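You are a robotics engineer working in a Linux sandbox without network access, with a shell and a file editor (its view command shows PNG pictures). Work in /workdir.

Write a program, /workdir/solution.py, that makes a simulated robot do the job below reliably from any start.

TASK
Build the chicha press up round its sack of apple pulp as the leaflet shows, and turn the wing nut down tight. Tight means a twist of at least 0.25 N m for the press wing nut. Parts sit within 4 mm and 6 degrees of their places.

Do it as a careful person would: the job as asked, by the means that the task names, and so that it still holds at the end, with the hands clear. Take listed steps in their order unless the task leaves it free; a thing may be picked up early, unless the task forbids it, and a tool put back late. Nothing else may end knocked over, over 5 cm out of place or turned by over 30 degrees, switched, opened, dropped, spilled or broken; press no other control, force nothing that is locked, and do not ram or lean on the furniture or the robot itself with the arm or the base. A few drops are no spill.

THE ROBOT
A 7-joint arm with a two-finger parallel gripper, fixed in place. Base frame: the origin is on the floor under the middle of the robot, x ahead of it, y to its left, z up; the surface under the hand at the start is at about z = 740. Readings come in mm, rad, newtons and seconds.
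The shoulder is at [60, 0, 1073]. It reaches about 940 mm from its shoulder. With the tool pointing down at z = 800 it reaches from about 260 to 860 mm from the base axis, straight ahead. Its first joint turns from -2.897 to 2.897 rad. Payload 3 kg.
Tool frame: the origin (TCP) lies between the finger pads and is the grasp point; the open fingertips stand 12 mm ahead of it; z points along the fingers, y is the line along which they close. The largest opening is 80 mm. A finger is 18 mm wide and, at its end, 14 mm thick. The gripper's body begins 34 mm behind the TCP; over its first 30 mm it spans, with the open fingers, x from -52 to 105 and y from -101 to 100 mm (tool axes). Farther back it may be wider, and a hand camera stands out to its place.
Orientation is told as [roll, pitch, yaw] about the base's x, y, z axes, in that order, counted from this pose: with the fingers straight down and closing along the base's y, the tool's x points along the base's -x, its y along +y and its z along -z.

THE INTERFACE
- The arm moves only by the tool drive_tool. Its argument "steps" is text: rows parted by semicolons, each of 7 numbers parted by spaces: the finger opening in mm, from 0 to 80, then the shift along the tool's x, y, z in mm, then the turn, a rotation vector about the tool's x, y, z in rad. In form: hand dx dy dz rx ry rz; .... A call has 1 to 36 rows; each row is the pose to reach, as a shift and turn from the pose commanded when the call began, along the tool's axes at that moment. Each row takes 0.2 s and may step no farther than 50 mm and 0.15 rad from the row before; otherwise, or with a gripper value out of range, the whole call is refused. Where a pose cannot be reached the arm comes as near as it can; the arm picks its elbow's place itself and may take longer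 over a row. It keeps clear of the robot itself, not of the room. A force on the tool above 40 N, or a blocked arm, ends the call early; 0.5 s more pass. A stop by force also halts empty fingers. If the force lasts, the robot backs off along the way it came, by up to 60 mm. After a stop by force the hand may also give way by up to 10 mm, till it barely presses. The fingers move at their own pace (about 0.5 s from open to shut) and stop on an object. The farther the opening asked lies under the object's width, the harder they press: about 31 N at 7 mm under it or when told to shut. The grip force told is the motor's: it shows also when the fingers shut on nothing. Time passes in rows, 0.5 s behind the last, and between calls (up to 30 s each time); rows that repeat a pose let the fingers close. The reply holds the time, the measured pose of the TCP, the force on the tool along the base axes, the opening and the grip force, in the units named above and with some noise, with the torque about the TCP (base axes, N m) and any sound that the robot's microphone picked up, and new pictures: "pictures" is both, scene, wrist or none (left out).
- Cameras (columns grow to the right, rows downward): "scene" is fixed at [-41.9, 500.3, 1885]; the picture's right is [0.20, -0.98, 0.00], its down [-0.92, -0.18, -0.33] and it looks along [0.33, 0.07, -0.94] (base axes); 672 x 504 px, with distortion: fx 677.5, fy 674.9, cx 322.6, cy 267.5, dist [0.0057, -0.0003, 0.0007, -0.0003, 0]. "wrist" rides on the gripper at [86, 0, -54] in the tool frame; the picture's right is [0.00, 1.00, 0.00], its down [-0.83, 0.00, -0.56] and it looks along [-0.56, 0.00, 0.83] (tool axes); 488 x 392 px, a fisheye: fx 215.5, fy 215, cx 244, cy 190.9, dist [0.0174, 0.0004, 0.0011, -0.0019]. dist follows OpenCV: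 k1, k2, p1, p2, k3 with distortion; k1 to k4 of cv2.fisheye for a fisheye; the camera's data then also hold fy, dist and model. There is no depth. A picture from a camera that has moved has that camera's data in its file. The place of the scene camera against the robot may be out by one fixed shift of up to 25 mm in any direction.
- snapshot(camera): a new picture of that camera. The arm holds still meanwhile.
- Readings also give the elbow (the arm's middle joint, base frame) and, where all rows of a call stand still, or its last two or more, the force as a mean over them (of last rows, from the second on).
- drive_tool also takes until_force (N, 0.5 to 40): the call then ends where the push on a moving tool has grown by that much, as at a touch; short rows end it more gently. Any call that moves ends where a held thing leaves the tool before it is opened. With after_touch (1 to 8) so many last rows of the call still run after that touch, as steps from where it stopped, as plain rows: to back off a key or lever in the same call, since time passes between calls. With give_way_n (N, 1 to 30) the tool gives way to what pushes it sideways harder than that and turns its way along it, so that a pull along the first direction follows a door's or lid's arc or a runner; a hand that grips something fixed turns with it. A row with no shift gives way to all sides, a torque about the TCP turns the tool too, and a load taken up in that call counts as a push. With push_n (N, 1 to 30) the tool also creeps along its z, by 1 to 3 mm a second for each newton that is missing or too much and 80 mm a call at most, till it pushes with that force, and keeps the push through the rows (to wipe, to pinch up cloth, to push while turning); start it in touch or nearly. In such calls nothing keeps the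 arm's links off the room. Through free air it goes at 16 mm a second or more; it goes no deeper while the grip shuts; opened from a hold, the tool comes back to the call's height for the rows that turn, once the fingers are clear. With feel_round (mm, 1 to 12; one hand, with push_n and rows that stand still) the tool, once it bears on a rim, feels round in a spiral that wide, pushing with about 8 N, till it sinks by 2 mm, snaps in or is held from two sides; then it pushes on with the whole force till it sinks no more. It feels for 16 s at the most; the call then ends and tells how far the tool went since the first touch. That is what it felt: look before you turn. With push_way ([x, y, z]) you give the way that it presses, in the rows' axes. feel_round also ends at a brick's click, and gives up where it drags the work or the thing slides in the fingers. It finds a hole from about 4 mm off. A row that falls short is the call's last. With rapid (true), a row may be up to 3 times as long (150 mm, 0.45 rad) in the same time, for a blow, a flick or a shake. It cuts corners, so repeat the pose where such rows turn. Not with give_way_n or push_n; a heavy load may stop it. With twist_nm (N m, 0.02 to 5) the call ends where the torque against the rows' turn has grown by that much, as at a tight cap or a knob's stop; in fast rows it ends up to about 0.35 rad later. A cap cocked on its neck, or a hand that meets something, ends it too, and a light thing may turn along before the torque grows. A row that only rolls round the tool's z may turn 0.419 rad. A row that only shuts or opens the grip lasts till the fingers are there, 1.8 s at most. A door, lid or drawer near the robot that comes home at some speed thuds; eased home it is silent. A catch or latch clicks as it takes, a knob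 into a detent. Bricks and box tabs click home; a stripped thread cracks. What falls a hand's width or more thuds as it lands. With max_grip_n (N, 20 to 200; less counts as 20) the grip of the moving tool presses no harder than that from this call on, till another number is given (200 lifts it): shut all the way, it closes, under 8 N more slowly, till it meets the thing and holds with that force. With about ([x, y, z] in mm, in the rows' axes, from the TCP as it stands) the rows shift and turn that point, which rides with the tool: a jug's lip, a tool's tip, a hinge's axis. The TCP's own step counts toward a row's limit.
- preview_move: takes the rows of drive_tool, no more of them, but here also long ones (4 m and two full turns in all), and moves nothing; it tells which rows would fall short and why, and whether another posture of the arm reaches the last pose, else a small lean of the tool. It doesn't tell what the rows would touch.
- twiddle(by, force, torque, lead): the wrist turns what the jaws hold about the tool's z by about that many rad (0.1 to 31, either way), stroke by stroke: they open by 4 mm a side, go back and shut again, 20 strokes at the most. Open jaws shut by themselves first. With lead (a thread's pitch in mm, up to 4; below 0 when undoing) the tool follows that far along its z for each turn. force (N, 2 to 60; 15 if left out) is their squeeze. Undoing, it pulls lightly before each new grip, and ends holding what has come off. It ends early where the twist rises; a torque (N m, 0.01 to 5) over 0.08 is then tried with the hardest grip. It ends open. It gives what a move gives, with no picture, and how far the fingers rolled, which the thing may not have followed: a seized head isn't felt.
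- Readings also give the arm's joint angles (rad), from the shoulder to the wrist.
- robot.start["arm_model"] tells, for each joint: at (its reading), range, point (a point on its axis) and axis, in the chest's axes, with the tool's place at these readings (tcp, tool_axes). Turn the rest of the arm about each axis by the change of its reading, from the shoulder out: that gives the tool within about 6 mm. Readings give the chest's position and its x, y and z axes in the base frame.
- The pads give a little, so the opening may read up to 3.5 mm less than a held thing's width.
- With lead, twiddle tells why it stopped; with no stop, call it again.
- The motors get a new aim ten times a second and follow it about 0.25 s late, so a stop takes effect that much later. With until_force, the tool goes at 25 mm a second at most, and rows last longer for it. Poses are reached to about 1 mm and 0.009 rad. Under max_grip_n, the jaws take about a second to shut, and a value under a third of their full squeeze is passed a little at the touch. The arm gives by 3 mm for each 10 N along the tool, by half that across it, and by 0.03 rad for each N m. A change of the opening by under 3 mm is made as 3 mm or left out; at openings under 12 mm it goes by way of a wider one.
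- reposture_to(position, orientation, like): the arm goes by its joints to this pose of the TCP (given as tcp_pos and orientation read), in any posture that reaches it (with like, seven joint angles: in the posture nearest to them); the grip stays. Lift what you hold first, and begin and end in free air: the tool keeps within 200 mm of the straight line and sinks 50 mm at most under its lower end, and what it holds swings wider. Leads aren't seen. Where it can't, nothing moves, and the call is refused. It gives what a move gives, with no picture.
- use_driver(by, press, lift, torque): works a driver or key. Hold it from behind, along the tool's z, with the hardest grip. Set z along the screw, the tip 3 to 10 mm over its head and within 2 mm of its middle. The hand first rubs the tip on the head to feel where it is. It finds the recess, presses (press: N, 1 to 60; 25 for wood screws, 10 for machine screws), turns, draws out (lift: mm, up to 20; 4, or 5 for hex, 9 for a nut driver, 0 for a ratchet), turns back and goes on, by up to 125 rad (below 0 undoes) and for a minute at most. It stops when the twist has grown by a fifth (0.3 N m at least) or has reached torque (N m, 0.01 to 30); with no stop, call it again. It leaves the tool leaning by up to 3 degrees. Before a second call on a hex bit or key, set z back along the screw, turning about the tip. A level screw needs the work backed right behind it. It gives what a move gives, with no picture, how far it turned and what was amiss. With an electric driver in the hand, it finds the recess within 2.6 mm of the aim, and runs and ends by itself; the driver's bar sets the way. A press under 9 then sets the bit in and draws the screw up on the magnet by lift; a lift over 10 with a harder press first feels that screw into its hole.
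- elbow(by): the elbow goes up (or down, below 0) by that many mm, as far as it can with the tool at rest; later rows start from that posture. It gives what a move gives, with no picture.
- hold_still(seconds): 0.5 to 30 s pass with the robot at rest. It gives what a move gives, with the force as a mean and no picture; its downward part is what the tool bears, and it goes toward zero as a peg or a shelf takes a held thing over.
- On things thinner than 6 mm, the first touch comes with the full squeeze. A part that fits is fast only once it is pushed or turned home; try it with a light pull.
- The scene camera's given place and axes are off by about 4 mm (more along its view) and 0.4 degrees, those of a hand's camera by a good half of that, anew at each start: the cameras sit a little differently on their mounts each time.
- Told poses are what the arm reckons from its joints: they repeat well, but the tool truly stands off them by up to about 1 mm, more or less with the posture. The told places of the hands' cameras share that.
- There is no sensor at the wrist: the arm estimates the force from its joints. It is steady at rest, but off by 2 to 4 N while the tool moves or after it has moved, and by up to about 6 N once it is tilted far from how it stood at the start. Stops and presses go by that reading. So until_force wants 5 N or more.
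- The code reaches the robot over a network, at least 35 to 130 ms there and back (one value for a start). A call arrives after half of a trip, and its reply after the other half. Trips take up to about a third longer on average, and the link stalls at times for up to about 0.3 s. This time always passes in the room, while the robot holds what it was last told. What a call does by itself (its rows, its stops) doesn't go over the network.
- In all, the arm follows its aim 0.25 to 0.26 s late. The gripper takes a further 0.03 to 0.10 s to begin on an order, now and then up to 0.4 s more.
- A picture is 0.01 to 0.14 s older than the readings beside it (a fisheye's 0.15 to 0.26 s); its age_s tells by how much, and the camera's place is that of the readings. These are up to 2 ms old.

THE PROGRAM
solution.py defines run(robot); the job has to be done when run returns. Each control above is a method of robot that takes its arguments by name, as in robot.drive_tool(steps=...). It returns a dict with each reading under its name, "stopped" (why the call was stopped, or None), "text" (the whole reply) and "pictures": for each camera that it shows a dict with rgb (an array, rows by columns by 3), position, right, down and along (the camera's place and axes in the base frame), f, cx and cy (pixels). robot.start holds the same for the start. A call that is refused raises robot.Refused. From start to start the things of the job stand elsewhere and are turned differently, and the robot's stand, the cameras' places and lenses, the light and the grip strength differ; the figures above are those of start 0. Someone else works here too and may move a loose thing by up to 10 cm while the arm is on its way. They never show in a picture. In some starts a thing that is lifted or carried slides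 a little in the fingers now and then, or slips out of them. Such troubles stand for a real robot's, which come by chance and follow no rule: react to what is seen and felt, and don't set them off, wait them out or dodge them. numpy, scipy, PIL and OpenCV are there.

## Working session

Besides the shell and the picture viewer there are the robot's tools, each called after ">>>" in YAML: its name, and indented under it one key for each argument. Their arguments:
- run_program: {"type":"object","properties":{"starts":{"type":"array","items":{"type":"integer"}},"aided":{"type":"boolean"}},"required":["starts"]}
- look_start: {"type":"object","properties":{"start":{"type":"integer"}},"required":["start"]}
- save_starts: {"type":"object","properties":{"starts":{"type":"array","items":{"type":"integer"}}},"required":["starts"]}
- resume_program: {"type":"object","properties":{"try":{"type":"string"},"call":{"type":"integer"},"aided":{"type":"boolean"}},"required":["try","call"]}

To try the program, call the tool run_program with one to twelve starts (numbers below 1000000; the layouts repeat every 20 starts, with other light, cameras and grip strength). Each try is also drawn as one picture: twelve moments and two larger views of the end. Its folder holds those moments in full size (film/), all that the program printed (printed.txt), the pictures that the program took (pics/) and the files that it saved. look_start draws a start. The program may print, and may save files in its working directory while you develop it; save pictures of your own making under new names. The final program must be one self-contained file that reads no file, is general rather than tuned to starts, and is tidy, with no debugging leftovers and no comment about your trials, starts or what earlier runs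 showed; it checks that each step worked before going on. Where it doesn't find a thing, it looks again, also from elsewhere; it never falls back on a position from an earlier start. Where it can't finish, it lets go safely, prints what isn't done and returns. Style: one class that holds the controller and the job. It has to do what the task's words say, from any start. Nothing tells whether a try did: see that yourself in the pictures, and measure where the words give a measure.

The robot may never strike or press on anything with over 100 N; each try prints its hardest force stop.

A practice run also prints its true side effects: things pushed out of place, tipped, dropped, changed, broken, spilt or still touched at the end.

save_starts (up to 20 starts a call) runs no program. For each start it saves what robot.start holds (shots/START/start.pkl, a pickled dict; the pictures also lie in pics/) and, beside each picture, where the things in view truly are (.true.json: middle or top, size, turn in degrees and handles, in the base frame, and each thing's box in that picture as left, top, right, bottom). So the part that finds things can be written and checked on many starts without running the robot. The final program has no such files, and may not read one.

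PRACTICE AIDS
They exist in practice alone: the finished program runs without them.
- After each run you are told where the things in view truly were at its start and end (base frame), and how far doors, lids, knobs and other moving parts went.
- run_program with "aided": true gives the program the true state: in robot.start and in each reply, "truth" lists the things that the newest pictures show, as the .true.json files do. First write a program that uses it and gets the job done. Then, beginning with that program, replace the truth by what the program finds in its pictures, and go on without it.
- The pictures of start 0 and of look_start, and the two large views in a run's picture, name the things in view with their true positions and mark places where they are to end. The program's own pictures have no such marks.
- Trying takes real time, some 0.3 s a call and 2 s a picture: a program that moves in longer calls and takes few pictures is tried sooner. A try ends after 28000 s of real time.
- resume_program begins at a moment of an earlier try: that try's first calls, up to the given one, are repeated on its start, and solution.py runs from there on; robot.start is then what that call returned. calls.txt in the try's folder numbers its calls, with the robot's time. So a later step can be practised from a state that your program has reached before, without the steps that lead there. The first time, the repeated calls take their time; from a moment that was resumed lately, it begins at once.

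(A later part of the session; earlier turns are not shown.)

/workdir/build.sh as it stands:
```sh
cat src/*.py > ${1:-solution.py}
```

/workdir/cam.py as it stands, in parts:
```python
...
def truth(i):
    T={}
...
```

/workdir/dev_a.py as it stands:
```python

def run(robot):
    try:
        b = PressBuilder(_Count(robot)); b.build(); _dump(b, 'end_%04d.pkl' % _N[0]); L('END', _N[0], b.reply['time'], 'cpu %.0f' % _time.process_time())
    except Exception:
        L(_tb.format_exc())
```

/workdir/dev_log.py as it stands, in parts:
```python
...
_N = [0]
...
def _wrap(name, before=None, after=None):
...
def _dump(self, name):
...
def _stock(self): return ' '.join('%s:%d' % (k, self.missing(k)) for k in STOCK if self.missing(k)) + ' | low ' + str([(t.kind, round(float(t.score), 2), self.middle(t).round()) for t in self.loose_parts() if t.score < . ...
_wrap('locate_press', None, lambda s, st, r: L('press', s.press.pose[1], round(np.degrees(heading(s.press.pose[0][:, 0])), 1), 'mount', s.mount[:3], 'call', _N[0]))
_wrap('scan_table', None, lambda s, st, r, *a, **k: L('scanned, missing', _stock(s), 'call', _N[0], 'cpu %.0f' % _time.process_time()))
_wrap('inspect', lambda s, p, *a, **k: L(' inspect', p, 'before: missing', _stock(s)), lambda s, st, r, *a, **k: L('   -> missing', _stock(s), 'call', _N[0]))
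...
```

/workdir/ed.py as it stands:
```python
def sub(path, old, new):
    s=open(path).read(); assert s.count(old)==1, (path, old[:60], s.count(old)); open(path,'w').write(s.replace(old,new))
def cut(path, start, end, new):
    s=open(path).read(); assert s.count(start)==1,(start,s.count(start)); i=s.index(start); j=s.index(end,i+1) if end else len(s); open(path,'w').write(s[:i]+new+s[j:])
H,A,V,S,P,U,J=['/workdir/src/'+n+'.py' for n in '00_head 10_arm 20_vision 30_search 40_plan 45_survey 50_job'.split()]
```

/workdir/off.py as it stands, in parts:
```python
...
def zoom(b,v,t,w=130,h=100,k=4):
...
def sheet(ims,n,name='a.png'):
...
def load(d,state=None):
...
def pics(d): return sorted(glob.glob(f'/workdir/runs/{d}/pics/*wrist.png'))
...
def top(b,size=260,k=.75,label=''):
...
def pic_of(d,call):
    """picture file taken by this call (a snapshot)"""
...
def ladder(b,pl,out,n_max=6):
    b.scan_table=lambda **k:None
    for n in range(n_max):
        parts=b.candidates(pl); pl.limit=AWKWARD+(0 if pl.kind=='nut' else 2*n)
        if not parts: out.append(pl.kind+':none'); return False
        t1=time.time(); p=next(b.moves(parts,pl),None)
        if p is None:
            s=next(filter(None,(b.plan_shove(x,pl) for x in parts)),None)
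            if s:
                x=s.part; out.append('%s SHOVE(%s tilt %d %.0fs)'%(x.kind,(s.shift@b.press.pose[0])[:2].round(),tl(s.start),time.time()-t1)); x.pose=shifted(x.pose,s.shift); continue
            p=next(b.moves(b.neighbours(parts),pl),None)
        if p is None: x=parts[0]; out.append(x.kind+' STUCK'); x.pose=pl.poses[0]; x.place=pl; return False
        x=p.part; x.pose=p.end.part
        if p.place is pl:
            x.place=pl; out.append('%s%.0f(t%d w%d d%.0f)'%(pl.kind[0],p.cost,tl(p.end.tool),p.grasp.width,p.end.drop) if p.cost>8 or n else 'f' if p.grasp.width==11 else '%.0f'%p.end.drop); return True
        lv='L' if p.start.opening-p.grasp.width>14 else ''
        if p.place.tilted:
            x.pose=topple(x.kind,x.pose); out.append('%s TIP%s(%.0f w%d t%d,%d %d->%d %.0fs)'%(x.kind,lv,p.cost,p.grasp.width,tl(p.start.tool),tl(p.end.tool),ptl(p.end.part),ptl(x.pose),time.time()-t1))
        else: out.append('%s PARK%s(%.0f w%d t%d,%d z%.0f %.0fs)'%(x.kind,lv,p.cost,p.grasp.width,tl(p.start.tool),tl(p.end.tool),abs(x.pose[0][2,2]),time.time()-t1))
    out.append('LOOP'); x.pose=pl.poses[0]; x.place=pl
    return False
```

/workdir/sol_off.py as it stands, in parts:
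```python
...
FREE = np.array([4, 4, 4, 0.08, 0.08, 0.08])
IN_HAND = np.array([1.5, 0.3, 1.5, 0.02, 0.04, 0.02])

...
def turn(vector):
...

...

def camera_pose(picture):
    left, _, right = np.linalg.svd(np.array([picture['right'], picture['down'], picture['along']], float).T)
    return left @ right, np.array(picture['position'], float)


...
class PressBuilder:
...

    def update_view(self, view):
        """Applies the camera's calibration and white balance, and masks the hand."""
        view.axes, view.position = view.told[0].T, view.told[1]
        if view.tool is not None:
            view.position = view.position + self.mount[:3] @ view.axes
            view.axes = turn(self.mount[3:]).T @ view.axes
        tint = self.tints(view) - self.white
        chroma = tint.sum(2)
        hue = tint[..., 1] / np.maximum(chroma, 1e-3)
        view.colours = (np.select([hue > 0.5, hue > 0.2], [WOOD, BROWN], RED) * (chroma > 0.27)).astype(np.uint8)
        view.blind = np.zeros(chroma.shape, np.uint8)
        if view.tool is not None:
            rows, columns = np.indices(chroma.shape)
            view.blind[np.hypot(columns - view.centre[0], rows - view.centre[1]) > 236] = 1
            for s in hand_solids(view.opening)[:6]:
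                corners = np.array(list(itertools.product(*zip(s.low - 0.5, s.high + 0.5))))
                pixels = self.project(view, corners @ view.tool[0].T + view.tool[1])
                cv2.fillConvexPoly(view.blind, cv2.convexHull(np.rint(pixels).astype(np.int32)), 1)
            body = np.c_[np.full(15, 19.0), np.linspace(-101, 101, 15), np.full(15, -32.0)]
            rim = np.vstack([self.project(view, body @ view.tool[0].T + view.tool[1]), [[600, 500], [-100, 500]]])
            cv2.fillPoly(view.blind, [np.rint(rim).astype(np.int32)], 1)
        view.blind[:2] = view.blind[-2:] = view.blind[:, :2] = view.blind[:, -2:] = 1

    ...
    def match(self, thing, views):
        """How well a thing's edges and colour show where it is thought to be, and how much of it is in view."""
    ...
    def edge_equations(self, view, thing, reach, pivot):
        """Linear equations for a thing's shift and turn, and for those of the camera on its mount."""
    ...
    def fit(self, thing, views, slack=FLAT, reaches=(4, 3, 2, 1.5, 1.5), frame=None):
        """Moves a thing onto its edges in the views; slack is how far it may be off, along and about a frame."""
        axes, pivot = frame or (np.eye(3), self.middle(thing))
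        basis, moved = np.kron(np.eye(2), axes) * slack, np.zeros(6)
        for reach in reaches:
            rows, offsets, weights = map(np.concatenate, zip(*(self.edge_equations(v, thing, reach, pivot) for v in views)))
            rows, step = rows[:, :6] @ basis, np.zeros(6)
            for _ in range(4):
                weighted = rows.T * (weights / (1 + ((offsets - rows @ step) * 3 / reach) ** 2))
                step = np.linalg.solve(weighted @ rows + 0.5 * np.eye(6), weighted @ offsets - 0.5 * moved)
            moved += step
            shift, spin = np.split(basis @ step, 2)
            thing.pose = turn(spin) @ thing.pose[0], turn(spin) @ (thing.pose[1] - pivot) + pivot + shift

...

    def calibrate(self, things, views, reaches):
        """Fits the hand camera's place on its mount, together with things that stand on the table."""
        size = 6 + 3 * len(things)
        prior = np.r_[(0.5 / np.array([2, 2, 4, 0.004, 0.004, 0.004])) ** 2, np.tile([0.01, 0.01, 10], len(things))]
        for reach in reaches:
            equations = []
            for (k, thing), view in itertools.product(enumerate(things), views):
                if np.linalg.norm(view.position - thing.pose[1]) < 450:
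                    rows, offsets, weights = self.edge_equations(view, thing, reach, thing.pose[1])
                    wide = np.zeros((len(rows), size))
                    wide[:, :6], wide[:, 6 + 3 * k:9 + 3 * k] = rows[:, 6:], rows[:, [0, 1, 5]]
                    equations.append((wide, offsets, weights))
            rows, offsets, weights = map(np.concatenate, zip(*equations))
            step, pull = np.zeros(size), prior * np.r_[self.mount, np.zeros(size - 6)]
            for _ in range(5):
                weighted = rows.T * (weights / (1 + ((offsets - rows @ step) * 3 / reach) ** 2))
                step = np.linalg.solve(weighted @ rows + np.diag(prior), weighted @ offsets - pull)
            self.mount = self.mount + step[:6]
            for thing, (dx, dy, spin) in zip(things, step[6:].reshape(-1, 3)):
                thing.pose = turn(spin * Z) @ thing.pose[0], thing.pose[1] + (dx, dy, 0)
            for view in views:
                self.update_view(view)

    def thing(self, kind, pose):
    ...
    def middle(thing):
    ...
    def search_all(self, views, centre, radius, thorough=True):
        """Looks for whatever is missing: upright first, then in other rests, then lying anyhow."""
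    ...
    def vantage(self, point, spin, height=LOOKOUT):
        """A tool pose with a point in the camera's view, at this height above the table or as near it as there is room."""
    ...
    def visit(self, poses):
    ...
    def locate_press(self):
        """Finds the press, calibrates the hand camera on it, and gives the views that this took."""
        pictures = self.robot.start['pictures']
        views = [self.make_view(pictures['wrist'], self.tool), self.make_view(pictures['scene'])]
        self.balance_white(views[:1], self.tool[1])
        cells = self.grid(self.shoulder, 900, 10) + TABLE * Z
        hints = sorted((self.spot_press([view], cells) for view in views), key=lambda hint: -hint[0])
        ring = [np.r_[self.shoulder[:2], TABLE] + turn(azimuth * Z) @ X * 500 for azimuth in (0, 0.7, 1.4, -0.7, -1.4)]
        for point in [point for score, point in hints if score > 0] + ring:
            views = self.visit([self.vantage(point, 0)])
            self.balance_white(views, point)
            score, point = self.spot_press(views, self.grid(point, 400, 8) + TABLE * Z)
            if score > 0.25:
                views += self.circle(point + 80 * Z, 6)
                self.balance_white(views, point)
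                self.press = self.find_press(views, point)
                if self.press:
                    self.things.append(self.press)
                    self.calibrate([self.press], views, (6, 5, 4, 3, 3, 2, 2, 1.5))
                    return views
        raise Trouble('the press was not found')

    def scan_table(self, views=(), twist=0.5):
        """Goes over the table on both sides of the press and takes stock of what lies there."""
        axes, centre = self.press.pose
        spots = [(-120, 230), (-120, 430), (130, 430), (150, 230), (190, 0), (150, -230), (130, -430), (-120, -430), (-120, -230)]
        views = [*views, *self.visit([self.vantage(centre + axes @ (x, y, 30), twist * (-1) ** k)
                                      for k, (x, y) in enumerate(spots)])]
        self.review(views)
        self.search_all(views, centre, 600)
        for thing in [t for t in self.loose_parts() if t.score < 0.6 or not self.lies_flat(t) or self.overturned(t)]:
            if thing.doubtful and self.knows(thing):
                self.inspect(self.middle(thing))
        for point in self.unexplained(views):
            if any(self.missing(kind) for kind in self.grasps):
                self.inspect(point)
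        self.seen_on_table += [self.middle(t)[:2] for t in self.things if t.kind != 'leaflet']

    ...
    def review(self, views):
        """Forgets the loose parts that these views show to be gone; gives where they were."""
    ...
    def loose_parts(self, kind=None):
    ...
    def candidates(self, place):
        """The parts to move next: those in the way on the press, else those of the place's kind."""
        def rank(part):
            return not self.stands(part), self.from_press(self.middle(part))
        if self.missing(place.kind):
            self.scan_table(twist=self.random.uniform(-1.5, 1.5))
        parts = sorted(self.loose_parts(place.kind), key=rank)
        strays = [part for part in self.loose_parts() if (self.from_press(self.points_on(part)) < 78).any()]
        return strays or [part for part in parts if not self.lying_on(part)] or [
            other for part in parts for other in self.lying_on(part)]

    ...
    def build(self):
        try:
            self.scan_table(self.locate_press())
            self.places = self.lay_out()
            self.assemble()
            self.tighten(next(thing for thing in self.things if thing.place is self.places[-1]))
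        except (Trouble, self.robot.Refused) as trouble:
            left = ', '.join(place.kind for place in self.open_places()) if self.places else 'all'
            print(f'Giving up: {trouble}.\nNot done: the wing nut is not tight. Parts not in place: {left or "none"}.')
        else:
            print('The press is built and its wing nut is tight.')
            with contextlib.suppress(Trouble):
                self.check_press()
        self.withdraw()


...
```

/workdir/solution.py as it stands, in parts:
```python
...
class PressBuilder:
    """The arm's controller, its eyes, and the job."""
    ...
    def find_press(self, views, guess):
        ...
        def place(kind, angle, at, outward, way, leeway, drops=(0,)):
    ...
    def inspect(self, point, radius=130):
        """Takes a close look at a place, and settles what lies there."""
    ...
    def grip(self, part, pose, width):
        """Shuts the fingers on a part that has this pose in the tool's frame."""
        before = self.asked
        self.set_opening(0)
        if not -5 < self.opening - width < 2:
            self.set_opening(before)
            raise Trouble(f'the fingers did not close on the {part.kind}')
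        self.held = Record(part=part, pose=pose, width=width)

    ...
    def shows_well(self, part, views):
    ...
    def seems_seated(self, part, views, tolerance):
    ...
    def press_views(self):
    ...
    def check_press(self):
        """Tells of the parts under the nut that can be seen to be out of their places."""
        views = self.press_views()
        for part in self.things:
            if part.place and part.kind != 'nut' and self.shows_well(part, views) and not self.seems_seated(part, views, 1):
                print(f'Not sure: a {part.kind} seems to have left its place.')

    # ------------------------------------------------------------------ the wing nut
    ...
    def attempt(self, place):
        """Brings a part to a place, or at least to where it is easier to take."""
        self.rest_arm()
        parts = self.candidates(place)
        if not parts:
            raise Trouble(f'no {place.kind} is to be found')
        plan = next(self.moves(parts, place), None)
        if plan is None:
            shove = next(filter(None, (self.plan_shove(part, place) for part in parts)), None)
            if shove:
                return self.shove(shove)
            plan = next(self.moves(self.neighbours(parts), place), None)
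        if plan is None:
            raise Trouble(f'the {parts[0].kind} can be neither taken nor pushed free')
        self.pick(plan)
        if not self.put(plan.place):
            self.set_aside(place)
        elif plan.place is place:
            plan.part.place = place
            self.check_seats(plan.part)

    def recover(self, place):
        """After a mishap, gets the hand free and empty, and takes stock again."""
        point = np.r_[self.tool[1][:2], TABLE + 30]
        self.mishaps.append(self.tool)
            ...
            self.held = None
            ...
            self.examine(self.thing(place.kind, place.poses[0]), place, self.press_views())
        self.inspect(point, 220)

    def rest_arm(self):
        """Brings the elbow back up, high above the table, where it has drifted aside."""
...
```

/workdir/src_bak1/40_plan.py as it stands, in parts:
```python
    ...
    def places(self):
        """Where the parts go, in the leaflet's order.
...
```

```bash
cd /workdir; python - <<'E'
from ed import *
sub(V,'''    def calibrate(self, things, views, reaches):
        """Fits the hand camera's place on its mount, together with things that stand on the table."""
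        size = 6 + 3 * len(things)
        prior = np.r_[(0.5 / np.array([2, 2, 4, 0.004, 0.004, 0.004])) ** 2, np.tile([0.01, 0.01, 10], len(things))]
        for reach in reaches:
            equations = []
            for (k, thing), view in itertools.product(enumerate(things), views):
                if np.linalg.norm(view.position - thing.pose[1]) < 450:
                    rows, offsets, weights = self.edge_equations(view, thing, reach, thing.pose[1])
                    wide = np.zeros((len(rows), size))
                    wide[:, :6], wide[:, 6 + 3 * k:9 + 3 * k] = rows[:, 6:], rows[:, [0, 1, 5]]
                    equations.append((wide, offsets, weights))
            rows, offsets, weights = map(np.concatenate, zip(*equations))
            step, pull = np.zeros(size), prior * np.r_[self.mount, np.zeros(size - 6)]
            for _ in range(5):
                weighted = rows.T * (weights / (1 + ((offsets - rows @ step) * 3 / reach) ** 2))
                step = np.linalg.solve(weighted @ rows + np.diag(prior), weighted @ offsets - pull)
            self.mount = self.mount + step[:6]
            for thing, (dx, dy, spin) in zip(things, step[6:].reshape(-1, 3)):
                thing.pose = turn(spin * Z) @ thing.pose[0], thing.pose[1] + (dx, dy, 0)
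            for view in views:
                self.update_view(view)
''','''    def fit_mount(self, views):
        """Fits the hand camera's place on its mount, together with the press."""
        press, prior = self.press, np.r_[(0.5 / MOUNT) ** 2, 0.01, 0.01, 10]
        for reach in (6, 5, 4, 3, 3, 2, 2, 1.5):
            self.aim(views)
            rows, offsets, weights = map(np.concatenate, zip(*(self.edge_equations(v, press, reach, press.pose[1])
                                                               for v in views)))
            step = solve(rows[:, [6, 7, 8, 9, 10, 11, 0, 1, 5]], offsets, weights, reach, prior, np.r_[self.mount, 0, 0, 0])
            self.mount = self.mount + step[:6]
            press.pose = turn(step[8] * Z) @ press.pose[0], press.pose[1] + (*step[6:8], 0)
        self.aim(views)

    def calibrate(self, views):
        """Keeps the best of many fits of the mount."""
        near = [view for view in views if np.linalg.norm(view.position - self.press.pose[1]) < 450]
        first, tries = self.press.pose, []
        for k in range(12):
            self.mount, self.press.pose = self.random.normal(size=6) * MOUNT * min(k / 4, 1), first
            self.fit_mount(near)
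            tries.append((self.match(self.press, near).edges, k, self.mount, self.press.pose))
        self.mount, self.press.pose = max(tries)[2:]
        for view in views:
            self.update_view(view)
''')
sub(V,'''            rows, step = rows[:, :6] @ basis, np.zeros(6)
            for _ in range(4):
                weighted = rows.T * (weights / (1 + ((offsets - rows @ step) * 3 / reach) ** 2))
                step = np.linalg.solve(weighted @ rows + 0.5 * np.eye(6), weighted @ offsets - 0.5 * moved)
''','''            step = solve(rows[:, :6] @ basis, offsets, weights, reach, np.full(6, 0.5), moved)
''')
sub(V,'''    def update_view(self, view):
        """Applies the camera's calibration and white balance, and masks the hand."""
        view.axes, view.position = view.told[0].T, view.told[1]
        if view.tool is not None:
            view.position = view.position + self.mount[:3] @ view.axes
            view.axes = turn(self.mount[3:]).T @ view.axes
''','''    def aim(self, views):
        """Corrects the told poses of the hand camera by its calibration."""
        for view in views:
            view.axes, view.position = view.told[0].T, view.told[1]
            if view.tool is not None:
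                view.position = view.position + self.mount[:3] @ view.axes
                view.axes = turn(self.mount[3:]).T @ view.axes

    def update_view(self, view):
        """Applies the camera's calibration and white balance, and masks the hand."""
        self.aim([view])
''')
sub(H,'''def camera_pose(picture):''','''def solve(rows, offsets, weights, reach, prior, moved):
    """The step that best meets weighted equations, outliers aside, and draws back what has been moved before."""
    step = np.zeros(len(prior))
    for _ in range(4):
        weighted = rows.T * (weights / (1 + ((offsets - rows @ step) * 3 / reach) ** 2))
        step = np.linalg.solve(weighted @ rows + np.diag(prior), weighted @ offsets - prior * moved)
    return step


def camera_pose(picture):''')
sub(H,'''IN_HAND = ''','''MOUNT = np.array([2, 2, 4, 0.004, 0.004, 0.004])
IN_HAND = ''')
sub(U,'''"""Finds the press, calibrates the hand camera on it, and gives the views that this took."""''','''"""Finds the press, and gives the views that show it."""''')
sub(U,'''                    self.calibrate([self.press], views, (6, 5, 4, 3, 3, 2, 2, 1.5))
''','')
sub(U,'''    def scan_table(self, views=(), twist=0.5):
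        """Goes over the table on both sides of the press and takes stock of what lies there."""
        axes, centre = self.press.pose
        spots = [(-120, 230), (-120, 430), (130, 430), (150, 230), (190, 0), (150, -230), (130, -430), (-120, -430), (-120, -230)]
        views = [*views, *self.visit([self.vantage(centre + axes @ (x, y, 30), twist * (-1) ** k)
                                      for k, (x, y) in enumerate(spots)])]
        self.review(views)
        self.search_all(views, centre, 600)
''','''    def tour(self, twist):
        """Views of the table on both sides of the press."""
        axes, centre = self.press.pose
        spots = [(-120, 230), (-120, 430), (130, 430), (150, 230), (190, 0), (150, -230), (130, -430), (-120, -430), (-120, -230)]
        return self.visit([self.vantage(centre + axes @ (x, y, 30), twist * (-1) ** k) for k, (x, y) in enumerate(spots)])

    def take_stock(self, views):
        """Finds what lies on the table, with a closer look wherever these views leave doubt."""
        self.review(views)
        self.search_all(views, self.press.pose[1], 600)
''')
sub(J,'''self.scan_table(twist=self.random.uniform(-1.5, 1.5))''','''self.take_stock(self.tour(self.random.uniform(-1.5, 1.5)))''')
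sub(J,'''            self.scan_table(self.locate_press())
''','''            views = self.locate_press() + self.tour(0.5)
            self.calibrate(views)
            self.take_stock(views)
''')
E
sed -i "s/_wrap('scan_table'/_wrap('take_stock'/; s/_wrap('locate_press', None, lambda s, st, r:/_wrap('calibrate', None, lambda s, st, r, v:/" dev_log.py; sed -i 's/b.scan_table=lambda \*\*k:None/b.take_stock=b.tour=lambda *k:None/' off.py; cat dev_drop.py dev_d1.py; grep -v UNKNOWN runs/023_start65/log.txt | grep -A12 "PICK nut" | cut -c1-230 | head -50
```

```text
_rng = np.random.default_rng()
_TRUTH = {}
_wrap('look', None, lambda s, st, r: (_TRUTH.__setitem__(_N[0], (s.robot.truth, s.opening)), _pk.dump(_TRUTH, open('truth.pkl', 'wb'))))
_NAMES = dict(stave='stave', block='block', plate='plate', hoop='hoop', washer='washer', nut='nut')
def _strangers(b, kind):
    out = []
    for call in sorted(_TRUTH)[-4:]:
        T = _TRUTH[call][0]; T = T.get('things', []) if isinstance(T, dict) else T
        for t in T:
            c = np.array(t['centre'], float)
            if t['name'].endswith(kind) and not any(np.linalg.norm(b.middle(x) - c) < 12 for x in b.things if x.kind == kind) and not any(np.linalg.norm(o[0] - c) < 5 for o in out):
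                out.append((c, 'press frame', (c - b.press.pose[1]) @ b.press.pose[0], t['yaw'], t['tilt']))
    return out
_wrap('inspect', None, lambda s, st, r, *a, **k: [L('   UNKNOWN', k, x) for k in _NAMES for x in _strangers(s, k)])
_insert = PressBuilder.insert
ARM = dict(n=0)
def _slip(b, place, end):
    if place not in b.places or ARM['n'] <= 0: return _insert(b, place, end)
    ARM['n'] -= 1
    path = b.route(b.tool_for(place, end, *place.way[0]))
    n = _rng.integers(1, len(path)) if _rng.random() < ARM.get('open', .55) else len(path) - _rng.integers(1, 6)
    n = max(n, 1); b.drive(path[:n])
    cloud = b.cloud(); a = _rng.uniform(0, 6.3); tilt = _rng.uniform(0, 0.45) * np.r_[np.cos(a), np.sin(a), 0]
    for f in (1, .5, .2, 0):
        pose = turn(f * tilt) @ b.tool[0], b.tool[1]
        if b.free_gap(pose, cloud) > 8 and np.isfinite(b.posture(*pose).strain): break
    b.drive([pose])
    m = b.middle(b.held.part)
    L('DROP', place.kind, 'at', (m - b.press.pose[1]) @ b.press.pose[0], 'row %d/%d tilt %.2f' % (n, len(path), f * np.linalg.norm(tilt)), 'call', _N[0])
    b.asked = min(b.held.width + 5, 80); b.drive([(b.tool[0], path[min(n, len(path) - 1)][1])]); b.set_opening(0)
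    b.forget(b.held.part); _dump(b, 'drop_%04d.pkl' % _N[0])
    raise Trouble('dev drop')
PressBuilder.insert = _slip
def _ticket():
    k = 0
    while True:
        try: _os.mkdir('/tmp/ticket%d' % k); return k
        except FileExistsError: k += 1
def _work(b, place, tries, until):
    """the job's loop for one place; until() ends it"""
    upset = False; place.tries = 0
    while place.tries < tries and (upset or not until()) and b.reply['time'] < ARM['end']:
        place.limit = AWKWARD + (0 if place.kind == 'nut' else 2 * place.tries); place.tries += 1
        try:
            (b.recover if upset else b.attempt)(place); upset = False
        except (Trouble, b.robot.Refused) as e:
            L('  trouble:', e); upset = True
    L('RESULT', place.kind, 'OK' if until() else 'FAILED', 'tries', place.tries, 'call', _N[0], 't', b.reply['time'])
    return until()

def run(robot):
    try:
        k = _ticket(); ARM['end'] = 1350
        b = PressBuilder(_Count(robot)); b.scan_table(b.locate_press()); b.places = b.lay_out()
        if k % 2 == 0:
            L('SCENARIO staves')
            lost = 0
            for place in b.places[:10]:
                if b.reply['time'] > ARM['end'] or not b.loose_parts('stave'): break
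                ARM['n'] = 1
                _work(b, place, 8, lambda: place not in b.open_places())
                if b.missing('stave'): L('LOST', b.missing('stave')); STOCK['stave'] -= b.missing('stave')
        else:
            L('SCENARIO flips')
            order = ['plate', 'hoop', 'nut', 'plate', 'washer', 'block', 'nut', 'plate', 'hoop'] if k == 1 else ['nut', 'plate', 'hoop', 'plate', 'block', 'hoop', 'washer', 'nut', 'plate']
            for kind in order:
                if b.reply['time'] > ARM['end']: break
                place = next(p for p in b.places if p.kind == kind); parts = b.loose_parts(kind)
                for x in parts[1:]: x.kind = 'rack'; STOCK[kind] -= 1
                plan = next((p for x in parts[:1] for p in b.plans(x, b.tippings(x, (120, 90, 70)))), None)
                if plan is None: L('no flip plan', kind); continue
                try:
                    b.rest_arm(); b.pick(plan); end = b.stance_with_held(plan.place) or plan.end
                    b.travel(b.tool_for(plan.place, end, 0, _rng.uniform(25, 70)))
                    L('DROP', kind, 'flip at', b.middle(plan.part), 'call', _N[0])
                    b.set_opening(min(80, b.held.width + 30)); b.set_opening(0); b.forget(plan.part); _dump(b, 'drop_%04d.pkl' % _N[0]); b.recover(place)
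                except Trouble as e:
                    L('  trouble:', e)
                    with contextlib.suppress(Trouble): b.recover(place)
                _work(b, place, 7, lambda: any(b.stands(x) and any(b.plans(x, [place])) for x in b.loose_parts(kind)))
                if b.missing(kind): L('LOST', kind); STOCK[kind] -= b.missing(kind)
        b.withdraw(); L('END', _N[0], b.reply['time'], 'cpu %.0f' % _time.process_time())
    except Exception:
        L(_tb.format_exc())
PICK nut [395.5  84.4 754. ] tip 89 cost 19.0 w13 open 26 tilt 48/42 drop 0 call 261 t 623.9 cpu 85
   (posture) [ 0.6  0.1 -0.6 -0.   0.1  0.1 -0.1] 264
   track [ 1.1 -0.4  0. ] [-0.  -0.  -0.2] rate 0.80  true []
   track [-0.  -0.1  0. ] [0.  0.  0.1] rate 0.75  true []
   open 26 at [431.   63.6 760.1] F [-3.0, -1.3, 0.3] call 270
  !! pick the fingers did not close on the nut | call 271
  trouble: the fingers did not close on the nut
RECOVER held False 26.6 at [431.   63.6 760.1] call 271
 inspect [431.   63.6 770. ] before: missing  | low [('hoop', 0.53, array([416., 851., 761.]))]
   (posture) [ 0.8 -0.1 -0.9 -0.  -0.3  0.   0.2] 275
   (posture) [ 1.  -0.1 -1.1 -0.  -0.4  0.   0.3] 277
   (posture) [ 1.3 -0.4 -1.4 -0.1 -0.8  0.2  0.6] 279
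   -> missing  | low [('hoop', 0.53, array([416., 851., 761.]))] call 280
--
PICK nut [395.2  84.9 754. ] tip 89 cost 21.4 w36 open 49 tilt 45/55 drop 0 call 376 t 886.3 cpu 101
   track [-1.6  1.6  0. ] [-0.  -0.  -0.1] rate 0.77  true []
   track [0.1 0.2 0. ] [0. 0. 0.] rate 0.74  true []
   hold [ 1.9 -0.1  1.6] [ 1.3 -0.9 -0.6] rate 0.45 call 386  true []
   held at 33.1 joints [ 0.9  0.2 -0.3  2.7 -1.2  0.8 -0.4]
DROP nut flip at [576.1 284.  857.1] call 387
   open 66 at [587.9 282.1 867.3] F [-2.3, -0.7, -0.6] call 387
RECOVER held True 0.0 at [587.9 283.2 867.2] call 389
 inspect [587.9 283.2 770. ] before: missing nut:1 | low [('hoop', 0.53, array([416., 851., 761.]))]
   (posture) [ 0.7  0.1 -0.7 -0.   0.5  0.1 -0.3] 398
   -> missing  | low [('hoop', 0.53, array([416., 851., 761.]))] call 399
   (posture) [ 0.8  0.1 -0.9 -0.   0.2  0.  -0.2] 400
   rested [ 0.5  0.2 -0.   1.9  0.   1.1  1.5] 2
```

```bash
cd /workdir; export OMP_NUM_THREADS=1 OPENBLAS_NUM_THREADS=1; sed -i 's/b.scan_table(b.locate_press())/V_ = b.locate_press() + b.tour(.5); b.calibrate(V_); b.take_stock(V_)/' dev_d1.py; cat > t32.py <<'E'
from off import *
d='023_start65'; b=load(d,'0434'); T=pickle.load(open(f'runs/{d}/truth.pkl','rb'))
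n=b.loose_parts('nut')[0]; print(n.pose,n.score,(b.middle(n)-b.press.pose[1])@b.press.pose[0])
c=[k for k in sorted(T) if 389<k<400]; print(c,[t for t in (T[c[-1]][0]) if 'nut' in t['name']])
ims=[zoom(b,view(b,pic_of(d,k)),n,120,90,3) for k in c[:4]]
b0=load(d,'0261'); n0=b0.loose_parts('nut')[0]; c=[k for k in sorted(T) if 261<k<272]; print(c)
ims+=[zoom(b0,view(b0,pic_of(d,k),26),n0,240,180,1.5) for k in c]
ims+=[cv2.resize(top(b),(360,270))]
sheet(ims,4)
E
python t32.py
```

```text
(array([[-0.67, -0.75, -0.  ],
       [-0.75,  0.67, -0.  ],
       [ 0.  ,  0.  , -1.  ]]), array([504.96, 406.42, 768.  ])) 0.6826161425867308 [-64.62  90.87  14.  ]
[393, 395, 397, 399] []
[265, 267]
```

View /workdir/v/a.png

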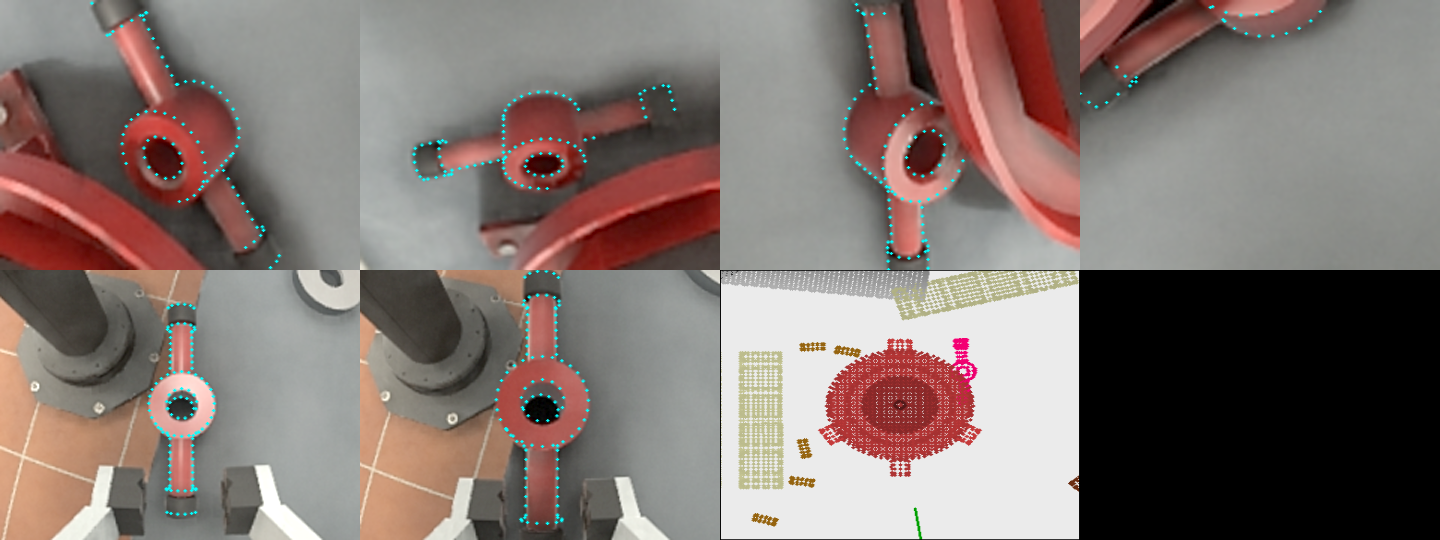

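```bash
cd /workdir; sed -n '175,330p' runs/023_start63/log.txt | grep -v "posture\|track\|   hold\|held at\|rested" | sed 's/before: missing/bm/; s/array//g' | cut -c1-200
```

```text
DROP stave at [  3.1 -10.7 317.7] row 31/36 tilt 0.24 call 346
     call 347 drive_tool None ['heard: thud'] F [1.7, -0.2, -1.4]
  !! put dev drop | call 348
  trouble: dev drop
RECOVER held True 0.0 at [ 452.5  263.1 1117.6] call 348
   examine stave score 0.29 misfit 5.49 known False seated False 357
 inspect [452.5 263.1 770. ] bm stave:1 | low []
   -> missing stave:1 | low [] call 365
   UNKNOWN stave (([458., 251., 870.]), 'press frame', ([ 22. , -30.4, 130. ]), -94.0, 90)
 inspect [383.5 422.3 779.7] bm stave:1 | low []
   -> missing stave:1 | low [] call 397
   UNKNOWN stave (([458., 251., 870.]), 'press frame', ([ 22. , -30.4, 130. ]), -94.0, 90)
 inspect [408.9 517.8 780. ] bm stave:1 | low []
   -> missing stave:1 | low [] call 405
   UNKNOWN stave (([458., 251., 870.]), 'press frame', ([ 22. , -30.4, 130. ]), -94.0, 90)
scanned, missing stave:1 | low [] call 405 cpu 159
PICK stave [571.9 -18.9 745.5] park cost 9.6 w32 open 45 tilt 30/60 drop 0 call 405 t 951.5 cpu 164
     call 419 drive_tool stopped in row 8: the force on the tool changed by as much as was aske [] F [-0.4, 3.3, -1.9]
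   open 37 at [584.3 -53.  842.3] F [-0.4, 3.3, -1.9] call 419
   put True call 421  true [('stave', ([-0. ,  1.4, -0.5]), -165.0, 180)]
 inspect [402.  414.9 778.4] bm stave:1 | low []
   -> missing stave:1 | low [] call 455
   UNKNOWN stave (([458., 251., 870.]), 'press frame', ([ 22. , -30.4, 130. ]), -94.0, 90)
 inspect [539.  482.6 768.5] bm stave:1 | low []
   -> missing stave:1 | low [] call 463
   UNKNOWN stave (([458., 251., 870.]), 'press frame', ([ 22. , -30.4, 130. ]), -94.0, 90)
scanned, missing stave:1 | low [] call 463 cpu 189
PICK stave [580.  -39.4 797.5]  cost 5.1 w32 open 45 tilt 8/8 drop 13 call 463 t 1103.5 cpu 192
     call 480 drive_tool stopped in row 3: the force on the tool changed by as much as was aske [] F [-3.0, 2.8, -0.2]
     call 485 drive_tool stopped in row 5: the force on the tool changed by as much as was aske [] F [-3.0, 1.4, -0.8]
     call 490 drive_tool stopped in row 4: the force on the tool changed by as much as was aske [] F [-0.6, 4.8, 0.3]
     call 495 drive_tool stopped in row 3: the force on the tool changed by as much as was aske [] F [-2.2, 2.3, -0.2]
     call 499 drive_tool stopped in row 4: the force on the tool changed by as much as was aske [] F [-1.7, 3.2, 0.2]
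     call 504 drive_tool stopped in row 8: the force on the tool changed by as much as was aske [] F [-1.4, 2.8, 1.2]
   open 37 at [430.4 257.6 919.7] F [-1.4, 2.8, 1.2] call 504
   put True call 506  true [('stave', ([-11.6,   9.1,  -1.5]), 56.0, 163), ('stave', ([ 4.4, -4.9, 17.5]), -124.0, 160)]
   seat fit stave False [-0.5 -0.1 -2.6] [ 0.3 -0.1 -0. ] edges 0.18 
   seat fit stave False [-2.8  1.   1.6] [-2.   1.9  0.1] edges 0.62 
   examine stave score 0.59 misfit 0.00 known True seated True 515
   examine stave score 0.53 misfit 1.11 known True seated False 515
  !! check_seats a stave does not sit in its place | call 515
  !! check_seats a stave does not sit in its place | call 515
  trouble: a stave does not sit in its place
RECOVER held False 79.5 at [477.5 219.3 994.5] call 515
   examine stave score 0.47 misfit 1.15 known False seated False 524
 inspect [477.5 219.3 770. ] bm stave:1 | low [('stave', 0.53, ([430., 259., 843.]))]
   -> missing stave:1 | low [('stave', 0.47, ([427., 261., 870.]))] call 532
   UNKNOWN stave (([417., 267., 846.]), 'press frame', ([ 63. , -46.5, 106. ]), 56.0, 163)
RESULT stave FAILED tries 8 call 532 t 1226.8
LOST 1
PICK stave [426.9 261.2 869.7]  cost 5.7 w32 open 45 tilt 8/22 drop 0 call 532 t 1226.8 cpu 209
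  !! pick the stave is not where it was | call 534
  trouble: the stave is not where it was
RECOVER held False 44.5 at [ 447.3  243.4 1001.1] call 534
   examine stave score 0.02 misfit 0.56 known False seated False 543
 inspect [447.3 243.4 770. ] bm stave:1 | low []
   -> missing stave:1 | low [] call 551
   UNKNOWN stave (([417., 267., 846.]), 'press frame', ([ 63. , -46.5, 106. ]), 56.0, 163)
   UNKNOWN stave (([433., 253., 865.]), 'press frame', ([ 47. , -32.5, 125. ]), -124.0, 160)
 inspect [429.6 261.  862.3] bm  | low [('stave', 0.55, ([430., 261., 862.]))]
   -> missing stave:1 | low [] call 580
   UNKNOWN stave (([417., 267., 846.]), 'press frame', ([ 63. , -46.5, 106. ]), 56.0, 163)
   UNKNOWN stave (([433., 253., 865.]), 'press frame', ([ 47. , -32.5, 125. ]), -124.0, 160)
 inspect [448.9 418.6 779.4] bm stave:1 | low []
   -> missing stave:1 | low [] call 588
   UNKNOWN stave (([417., 267., 846.]), 'press frame', ([ 63. , -46.5, 106. ]), 56.0, 163)
   UNKNOWN stave (([433., 253., 865.]), 'press frame', ([ 47. , -32.5, 125. ]), -124.0, 160)
 inspect [458.4  57.8 770.2] bm stave:1 | low []
   -> missing stave:1 | low [] call 596
   UNKNOWN stave (([417., 267., 846.]), 'press frame', ([ 63. , -46.5, 106. ]), 56.0, 163)
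   UNKNOWN stave (([433., 253., 865.]), 'press frame', ([ 47. , -32.5, 125. ]), -124.0, 160)
 inspect [363.9 498.9 777.9] bm stave:1 | low []
   -> missing stave:1 | low [] call 604
   UNKNOWN stave (([417., 267., 846.]), 'press frame', ([ 63. , -46.5, 106. ]), 56.0, 163)
   UNKNOWN stave (([433., 253., 865.]), 'press frame', ([ 47. , -32.5, 125. ]), -124.0, 160)
 inspect [406.  604.6 764.7] bm stave:1 | low []
   -> missing stave:1 | low [] call 612
   UNKNOWN stave (([417., 267., 846.]), 'press frame', ([ 63. , -46.5, 106. ]), 56.0, 163)
   UNKNOWN stave (([433., 253., 865.]), 'press frame', ([ 47. , -32.5, 125. ]), -124.0, 160)
scanned, missing stave:1 | low [] call 612 cpu 260
PICK stave [412.1 629.2 745.5]  cost 17.4 w32 open 45 tilt 45/45 drop 0 call 612 t 1441.5 cpu 260
DROP stave at [ 69.8  -6.5 229.8] row 39/41 tilt 0.39 call 624
  !! put dev drop | call 626
  trouble: dev drop
RESULT stave FAILED tries 3 call 626 t 1475.7
LOST 2
     call 627 drive_tool stopped in row 30: the force on the tool changed by as much as was ask [] F [0.3, 3.7, -2.6]
```

```bash
cd /workdir; grep -h "Not sure" runs/022*/printed.txt | sort | uniq -c; for s in 53 56; do grep -v "posture\|track" runs/022_start$s/log.txt | grep -B7 -A2 -m2 "left the\|leaves\|slipped\|thud" | cut -c1-200; echo; done; grep -h "   hold" runs/022*/log.txt runs/017*/log.txt | python3 -c "
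import sys,re
for l in sys.stdin:
    a=re.findall(r'\[([^\[\]]*)\]',l); v=[float(x) for x in a[0].split()]; r=[float(x) for x in a[1].split()]
    if max(map(abs,v))>2 or max(map(abs,r))>4: print(l[:150].rstrip())
" | head -40
```

```text
      3 Not sure: a stave seems to have left its place.
press [529.9 -30.9 740. ] 180.0 mount [ 0.1  4.  -4.1] call 14
 inspect [ 360.2 -112.8  808.9] before: missing  | low [('stave', 0.67, array([ 360., -113.,  809.])), ('plate', 0.59, array([349.,  52., 756.])), ('stave', 0.7, array([381., 102., 748.]))]
   -> missing  | low [('stave', 0.78, array([ 360., -112.,  810.])), ('plate', 0.59, array([349.,  52., 756.])), ('stave', 0.7, array([381., 102., 748.]))] call 42
 inspect [349.4  51.8 755.5] before: missing  | low [('stave', 0.78, array([ 360., -112.,  810.])), ('plate', 0.59, array([349.,  52., 756.])), ('stave', 0.7, array([381., 102., 748.]))]
   -> missing  | low [('stave', 0.78, array([ 360., -112.,  810.])), ('stave', 0.71, array([382., 101., 750.]))] call 50
scanned, missing  | low [('stave', 0.78, array([ 360., -112.,  810.])), ('stave', 0.71, array([382., 101., 750.]))] call 50 cpu 37
PICK stave [639.6  17.3 797.5]  cost 0.2 w32 open 45 tilt 8/8 drop 0 call 50 t 132.5 cpu 38
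     call 59 drive_tool stopped in row 5: the held thing left the tool; the commanded pose is  [] F [-1.2, -2.9, -0.1]
  !! pick the stave did not get through (stopped in row 5: the held thing left the tool; the commanded pose is now the measured one) | call 59
RECOVER held True 0.0 at [640.7  17.8 897.7] call 59
   examine stave score 0.01 misfit 0.26 known False seated False 68

   put True call 308  true [(' hoop', array([ 0.4, -0.4, -0.5]), -168.0, 0)]
   seat fit hoop True [0.4 0.7 0.6] [ 0.1  0.4 -0. ] edges 0.77 
   seated, calls 1  true [(' hoop', array([ 0.4, -0.4, -0.5]), -168.0, 0)]
PICK plate [373.3 -97.2 755.5]  cost 5.1 w18 open 31 tilt 8/8 drop 0 call 309 t 742.0 cpu 188
     call 315 drive_tool stopped in row 7: the force on the tool changed by as much as was aske [] F [0.1, -1.1, 0.0]
   hold [-0.2 -0.2 -1. ] [-0.   0.4  0.4] rate 0.74 call 318  true [('plate', array([ 0.9,  1.7, -1.2]), 170.0, 0)]
   held at 17.3 joints [ 0.3 -0.2 -0.7  2.9  0.1  0.4  1.3]
     call 319 drive_tool stopped in row 21: the held thing left the tool; the commanded pose is ['heard: thud'] F [0.9, -2.0, -1.9]
  !! travel the arm did not get to its goal (stopped in row 21: the held thing left the tool; the commanded pose is now the measured one) | call 319
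  !! put the arm did not get to its goal (stopped in row 21: the held thing left the tool; the commanded pose is now the measured one) | call 319
RECOVER held True 0.0 at [ 423.6   15.  1036.7] call 319

   hold [-3.2 -0.1 -0.9] [ 1.8 -1.1 -1.2] rate 0.76 call 310  true [(' hoop', array([ 0.9, -0.4,  0.6]), 82.0, 0)]
   hold [-1.1  0.3  0. ] [ 1.  16.1 -1.9] rate 0.48 call 341  true [('plate', array([-1.4,  2.7, -1.8]), -173.0, 26)]
   hold [-1.5  0.3  1.9] [0.9 8.9 0.5] rate 0.76 call 344  true [('plate', array([ 0.3, -0.9, -2.2]), -37.0, 9)]
   hold [-0.8 -0.2 -2.3] [-0.3  0.8  0.1] rate 0.85 call 91  true [('stave', array([-0.5,  1.4, -0.6]), 19.0, 2)]
   hold [-1.7  0.  -3.1] [-0.   2.  -0.2] rate 0.74 call 93  true [('stave', array([ 0. ,  1.6, -4.5]), 19.0, 1)]
   hold [-0.5 -0.1  3.5] [0.1 0.2 0.6] rate 0.53 call 111  true [('stave', array([-0.1,  0. , -0.1]), -18.0, 1)]
   hold [ 0.  -0.1  2.4] [ 0.2 -0.2  0.2] rate 0.75 call 144  true [('stave', array([-1.3,  0.9, -0.7]), -90.0, 1)]
   hold [ 1.1 -0.1  3.7] [ 0.3 -0.3 -0. ] rate 0.70 call 199  true [('stave', array([-0.8,  0.8, -0.6]), -90.0, 1)]
   hold [1.2 0.1 1.8] [ 0.3 -4.1 -0.7] rate 0.76 call 255  true [('stave', array([-1.1, -1. ,  0.3]), -12.0, 0)]
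   hold [-3.3 -0.2 -1.3] [-0.2  0.7  0.3] rate 0.72 call 303  true [('stave', array([ 1.1,  0.1, -1.4]), 53.0, 90)]
   hold [ 1.4 -0.   4.9] [ 0.1 -1.5  0.1] rate 0.55 call 321  true [('stave', array([-0.1,  1.1, -0.7]), 18.0, 178)]
   hold [-3.5 -0.2 -1.4] [ 2.  -0.4 -1.5] rate 0.90 call 339  true [(' hoop', array([ 1.7,  0. , -0. ]), 89.0, 1)]
   hold [ 5.5 -0.1  1.1] [ 0.5  5.8 -0.4] rate 0.76 call 213  true [('stave', array([ 3.3, -2.5, -0.5]), -121.0, 86)]
   hold [ 2.8 -0.   1. ] [ 0.  -1.3 -0. ] rate 0.84 call 215  true [('stave', array([-0.3, -0.9, -1.3]), -147.0, 2)]
   hold [-3.5 -0.2 -1.6] [ 2.3 -0.4 -1.4] rate 0.88 call 288  true [(' hoop', array([ 0.8, -0.9,  0.7]), -32.0, 1)]
   hold [ 1.4  0.4 -5.6] [-0.7  3.2 -1.6] rate 0.52 call 382  true [('asher', array([  0.9,   0.1, -10.6]), -34.0, 59)]
   hold [-0.6 -0.  -6. ] [ 0.2 19.4 -0.3] rate 0.60 call 384  true [('asher', array([ -3.7,   4.4, -16.4]), 57.0, 40)]
   hold [-1.4 -0.4 16.6] [ 1.6 24.8  1.8] rate 0.75 call 389  true [('asher', array([ 0.1,  0.5, -1.3]), 60.0, 25)]
   hold [-0.8 -0.  -2.2] [ 0.   1.1 -0. ] rate 0.81 call 150  true [('stave', array([ 0.6,  0.3, -3.3]), -54.0, 1)]
   hold [ 2.4 -0.1  4.5] [-0.  -1.9  0. ] rate 0.76 call 173  true [('stave', array([ 0.8,  0. , -1.6]), 91.0, 1)]
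   hold [ 0.1 -0.1  2.5] [-0.1  0.3  0.1] rate 0.75 call 210  true [('stave', array([-0.5,  1.1, -0.7]), 55.0, 1)]
   hold [ 0.9 -0.   2.3] [ 0.1  0.7 -0.2] rate 0.74 call 246  true [('stave', array([-0.6,  0. , -0.3]), 126.0, 2)]
   hold [-4.  0. -1.] [-2.3 -0.6  1.4] rate 0.90 call 300  true [(' hoop', array([0. , 1.2, 0.3]), 19.0, 0)]
   hold [1.2 0.1 2.4] [ 0.  -0.8 -0.2] rate 0.77 call 153  true [('stave', array([-1.1,  0.6,  1.9]), -126.0, 1)]
   hold [-2.8  0.2 -1. ] [ 1.5 -1.1 -1.2] rate 0.86 call 243  true [(' hoop', array([-1.1, -0.6,  0.8]), 134.0, 1)]
   hold [-3.2 -0.1 -1.3] [ 1.9 -0.8 -1.4] rate 0.86 call 240  true [(' hoop', array([-1.6, -0.3,  0.2]), 26.0, 0)]
   hold [1.3 0.1 2.6] [-0.  -0.7  0.2] rate 0.77 call 109  true [('stave', array([ 0.9,  0.2, -1.3]), 90.0, 1)]
   hold [0.7 0.1 2.8] [ 0.5 -1.  -0.1] rate 0.77 call 184  true [('stave', array([ 1.4,  0. , -1. ]), 90.0, 0)]
   hold [0.7 0.2 2.7] [-0.1 -0.   0.1] rate 0.68 call 281  true [('stave', array([ 1.5, -0. , -1.1]), 90.0, 1)]
   hold [0.  0.2 3.6] [ 0.1 -0.1  0.1] rate 0.71 call 517  true [('stave', array([-0. ,  0.2, -0.9]), -90.0, 0)]
   hold [1.3 0.  2.4] [-0.1 -0.6 -0.1] rate 0.78 call 176  true [('stave', array([-1.3,  0.1,  1.5]), 90.0, 1)]
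   hold [-0.6  0.2 -2.2] [0.1 0.1 0.3] rate 0.82 call 206  true [('stave', array([-0.8, -0.9, -2.2]), 2.0, 0)]
   hold [-2.6  0.  -1.8] [-2.1 -1.   1.1] rate 0.87 call 245  true [(' hoop', array([ 0.1,  1.3, -0.9]), -84.0, 0)]
   hold [-2.4  0.  -0.2] [-0.4  0.4  0.3] rate 0.77 call 303  true [('block', array([-1.4, -0.6, -1. ]), 138.0, 1)]
   hold [ 0.8  0.2 -2.2] [-0.4 -0.7  0. ] rate 0.81 call 342  true [('asher', array([-1.5,  1.3, -1.1]), 4.0, 0)]
```

```bash
cd /workdir; python - <<'E'
from ed import *
sub(J,"if not -5 < self.opening - width < 2:","if not -5 < self.opening - width < 4:")
sub(J,"""        self.inspect(point, 220)
""","""        self.rest_arm()
        self.inspect(point, 220)
""")
sub(J,'''        """Tells of the parts under the nut that can be seen to be out of their places."""
        views = self.press_views()
        for part in self.things:
            if part.place and part.kind != 'nut' and self.shows_well(part, views) and not self.seems_seated(part, views, 1):
                print(f'Not sure: a {part.kind} seems to have left its place.')
''','''        """Tells of the parts between staves and nut that can be seen to be out of their places."""
        views = self.press_views()
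        for part in self.things:
            if part.place in self.places[10:-1] and self.shows_well(part, views) and not self.seems_seated(part, views, 1):
                print(f'Not sure: a {part.kind} seems to have left its place.')
''')
E
python - <<'E'
s=open('/workdir/dev_drop.py').read()
i=s.index('_insert = PressBuilder.insert')
open('/workdir/dev_truth.py','w').write(s[:i].replace("_pk.dump(_TRUTH, open('truth.pkl', 'wb'))","_N[0] % 5 or _pk.dump(_TRUTH, open('truth.pkl', 'wb'))")+"""
_wrap('recover', lambda s, p: _dump(s, 'rec_%04d.pkl' % _N[0]))
_wrap('withdraw', lambda s: _pk.dump(_TRUTH, open('truth.pkl', 'wb')))
""")
open('/workdir/dev_drop.py','w').write(s[i:])
E
bash build.sh && cat dev_log.py dev_truth.py dev_a.py >> solution.py; export OMP_NUM_THREADS=1 OPENBLAS_NUM_THREADS=1; cat > t31.py <<'E'
from off import *
d='023_start68'; b=load(d,0); P=pics(d); pose0=b.press.pose; b.things=[]; b.mount=np.zeros(6)
V=[view(b,f) for f in P[1:17]]; pr=b.find_press(V[:7],pose0[1]); b.things=[pr]; b.press=pr
t=time.time(); b.calibrate(V); print(b.mount,pr.pose[1],time.time()-t)
t=time.time(); b.search_all(V,pr.pose[1],600); print([(x.kind,round(x.score,2)) for x in b.things],time.time()-t)
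E
python t31.py; python -c "import solution"
```

```text
[ 2.85  3.3  -2.42  0.   -0.    0.  ] [395.61 494.18 740.  ] 2.6020750999450684
[('press', 1.0), ('leaflet', np.float64(0.81)), ('rack', np.float64(0.77)), ('rack', np.float64(0.77)), ('stave', np.float64(0.79)), ('stave', np.float64(0.78)), ('stave', np.float64(0.74)), ('stave', np.float64(0.73)), ('stave', np.float64(0.73)), ('stave', np.float64(0.61)), ('block', np.float64(0.81)), ('block', np.float64(0.8)), ('plate', np.float64(0.57)), ('plate', np.float64(0.56)), ('nut', np.float64(0.66)), ('hoop', np.float64(0.85)), ('washer', np.float64(0.84)), ('stave', np.float64(0.48))] 34.17873024940491
```

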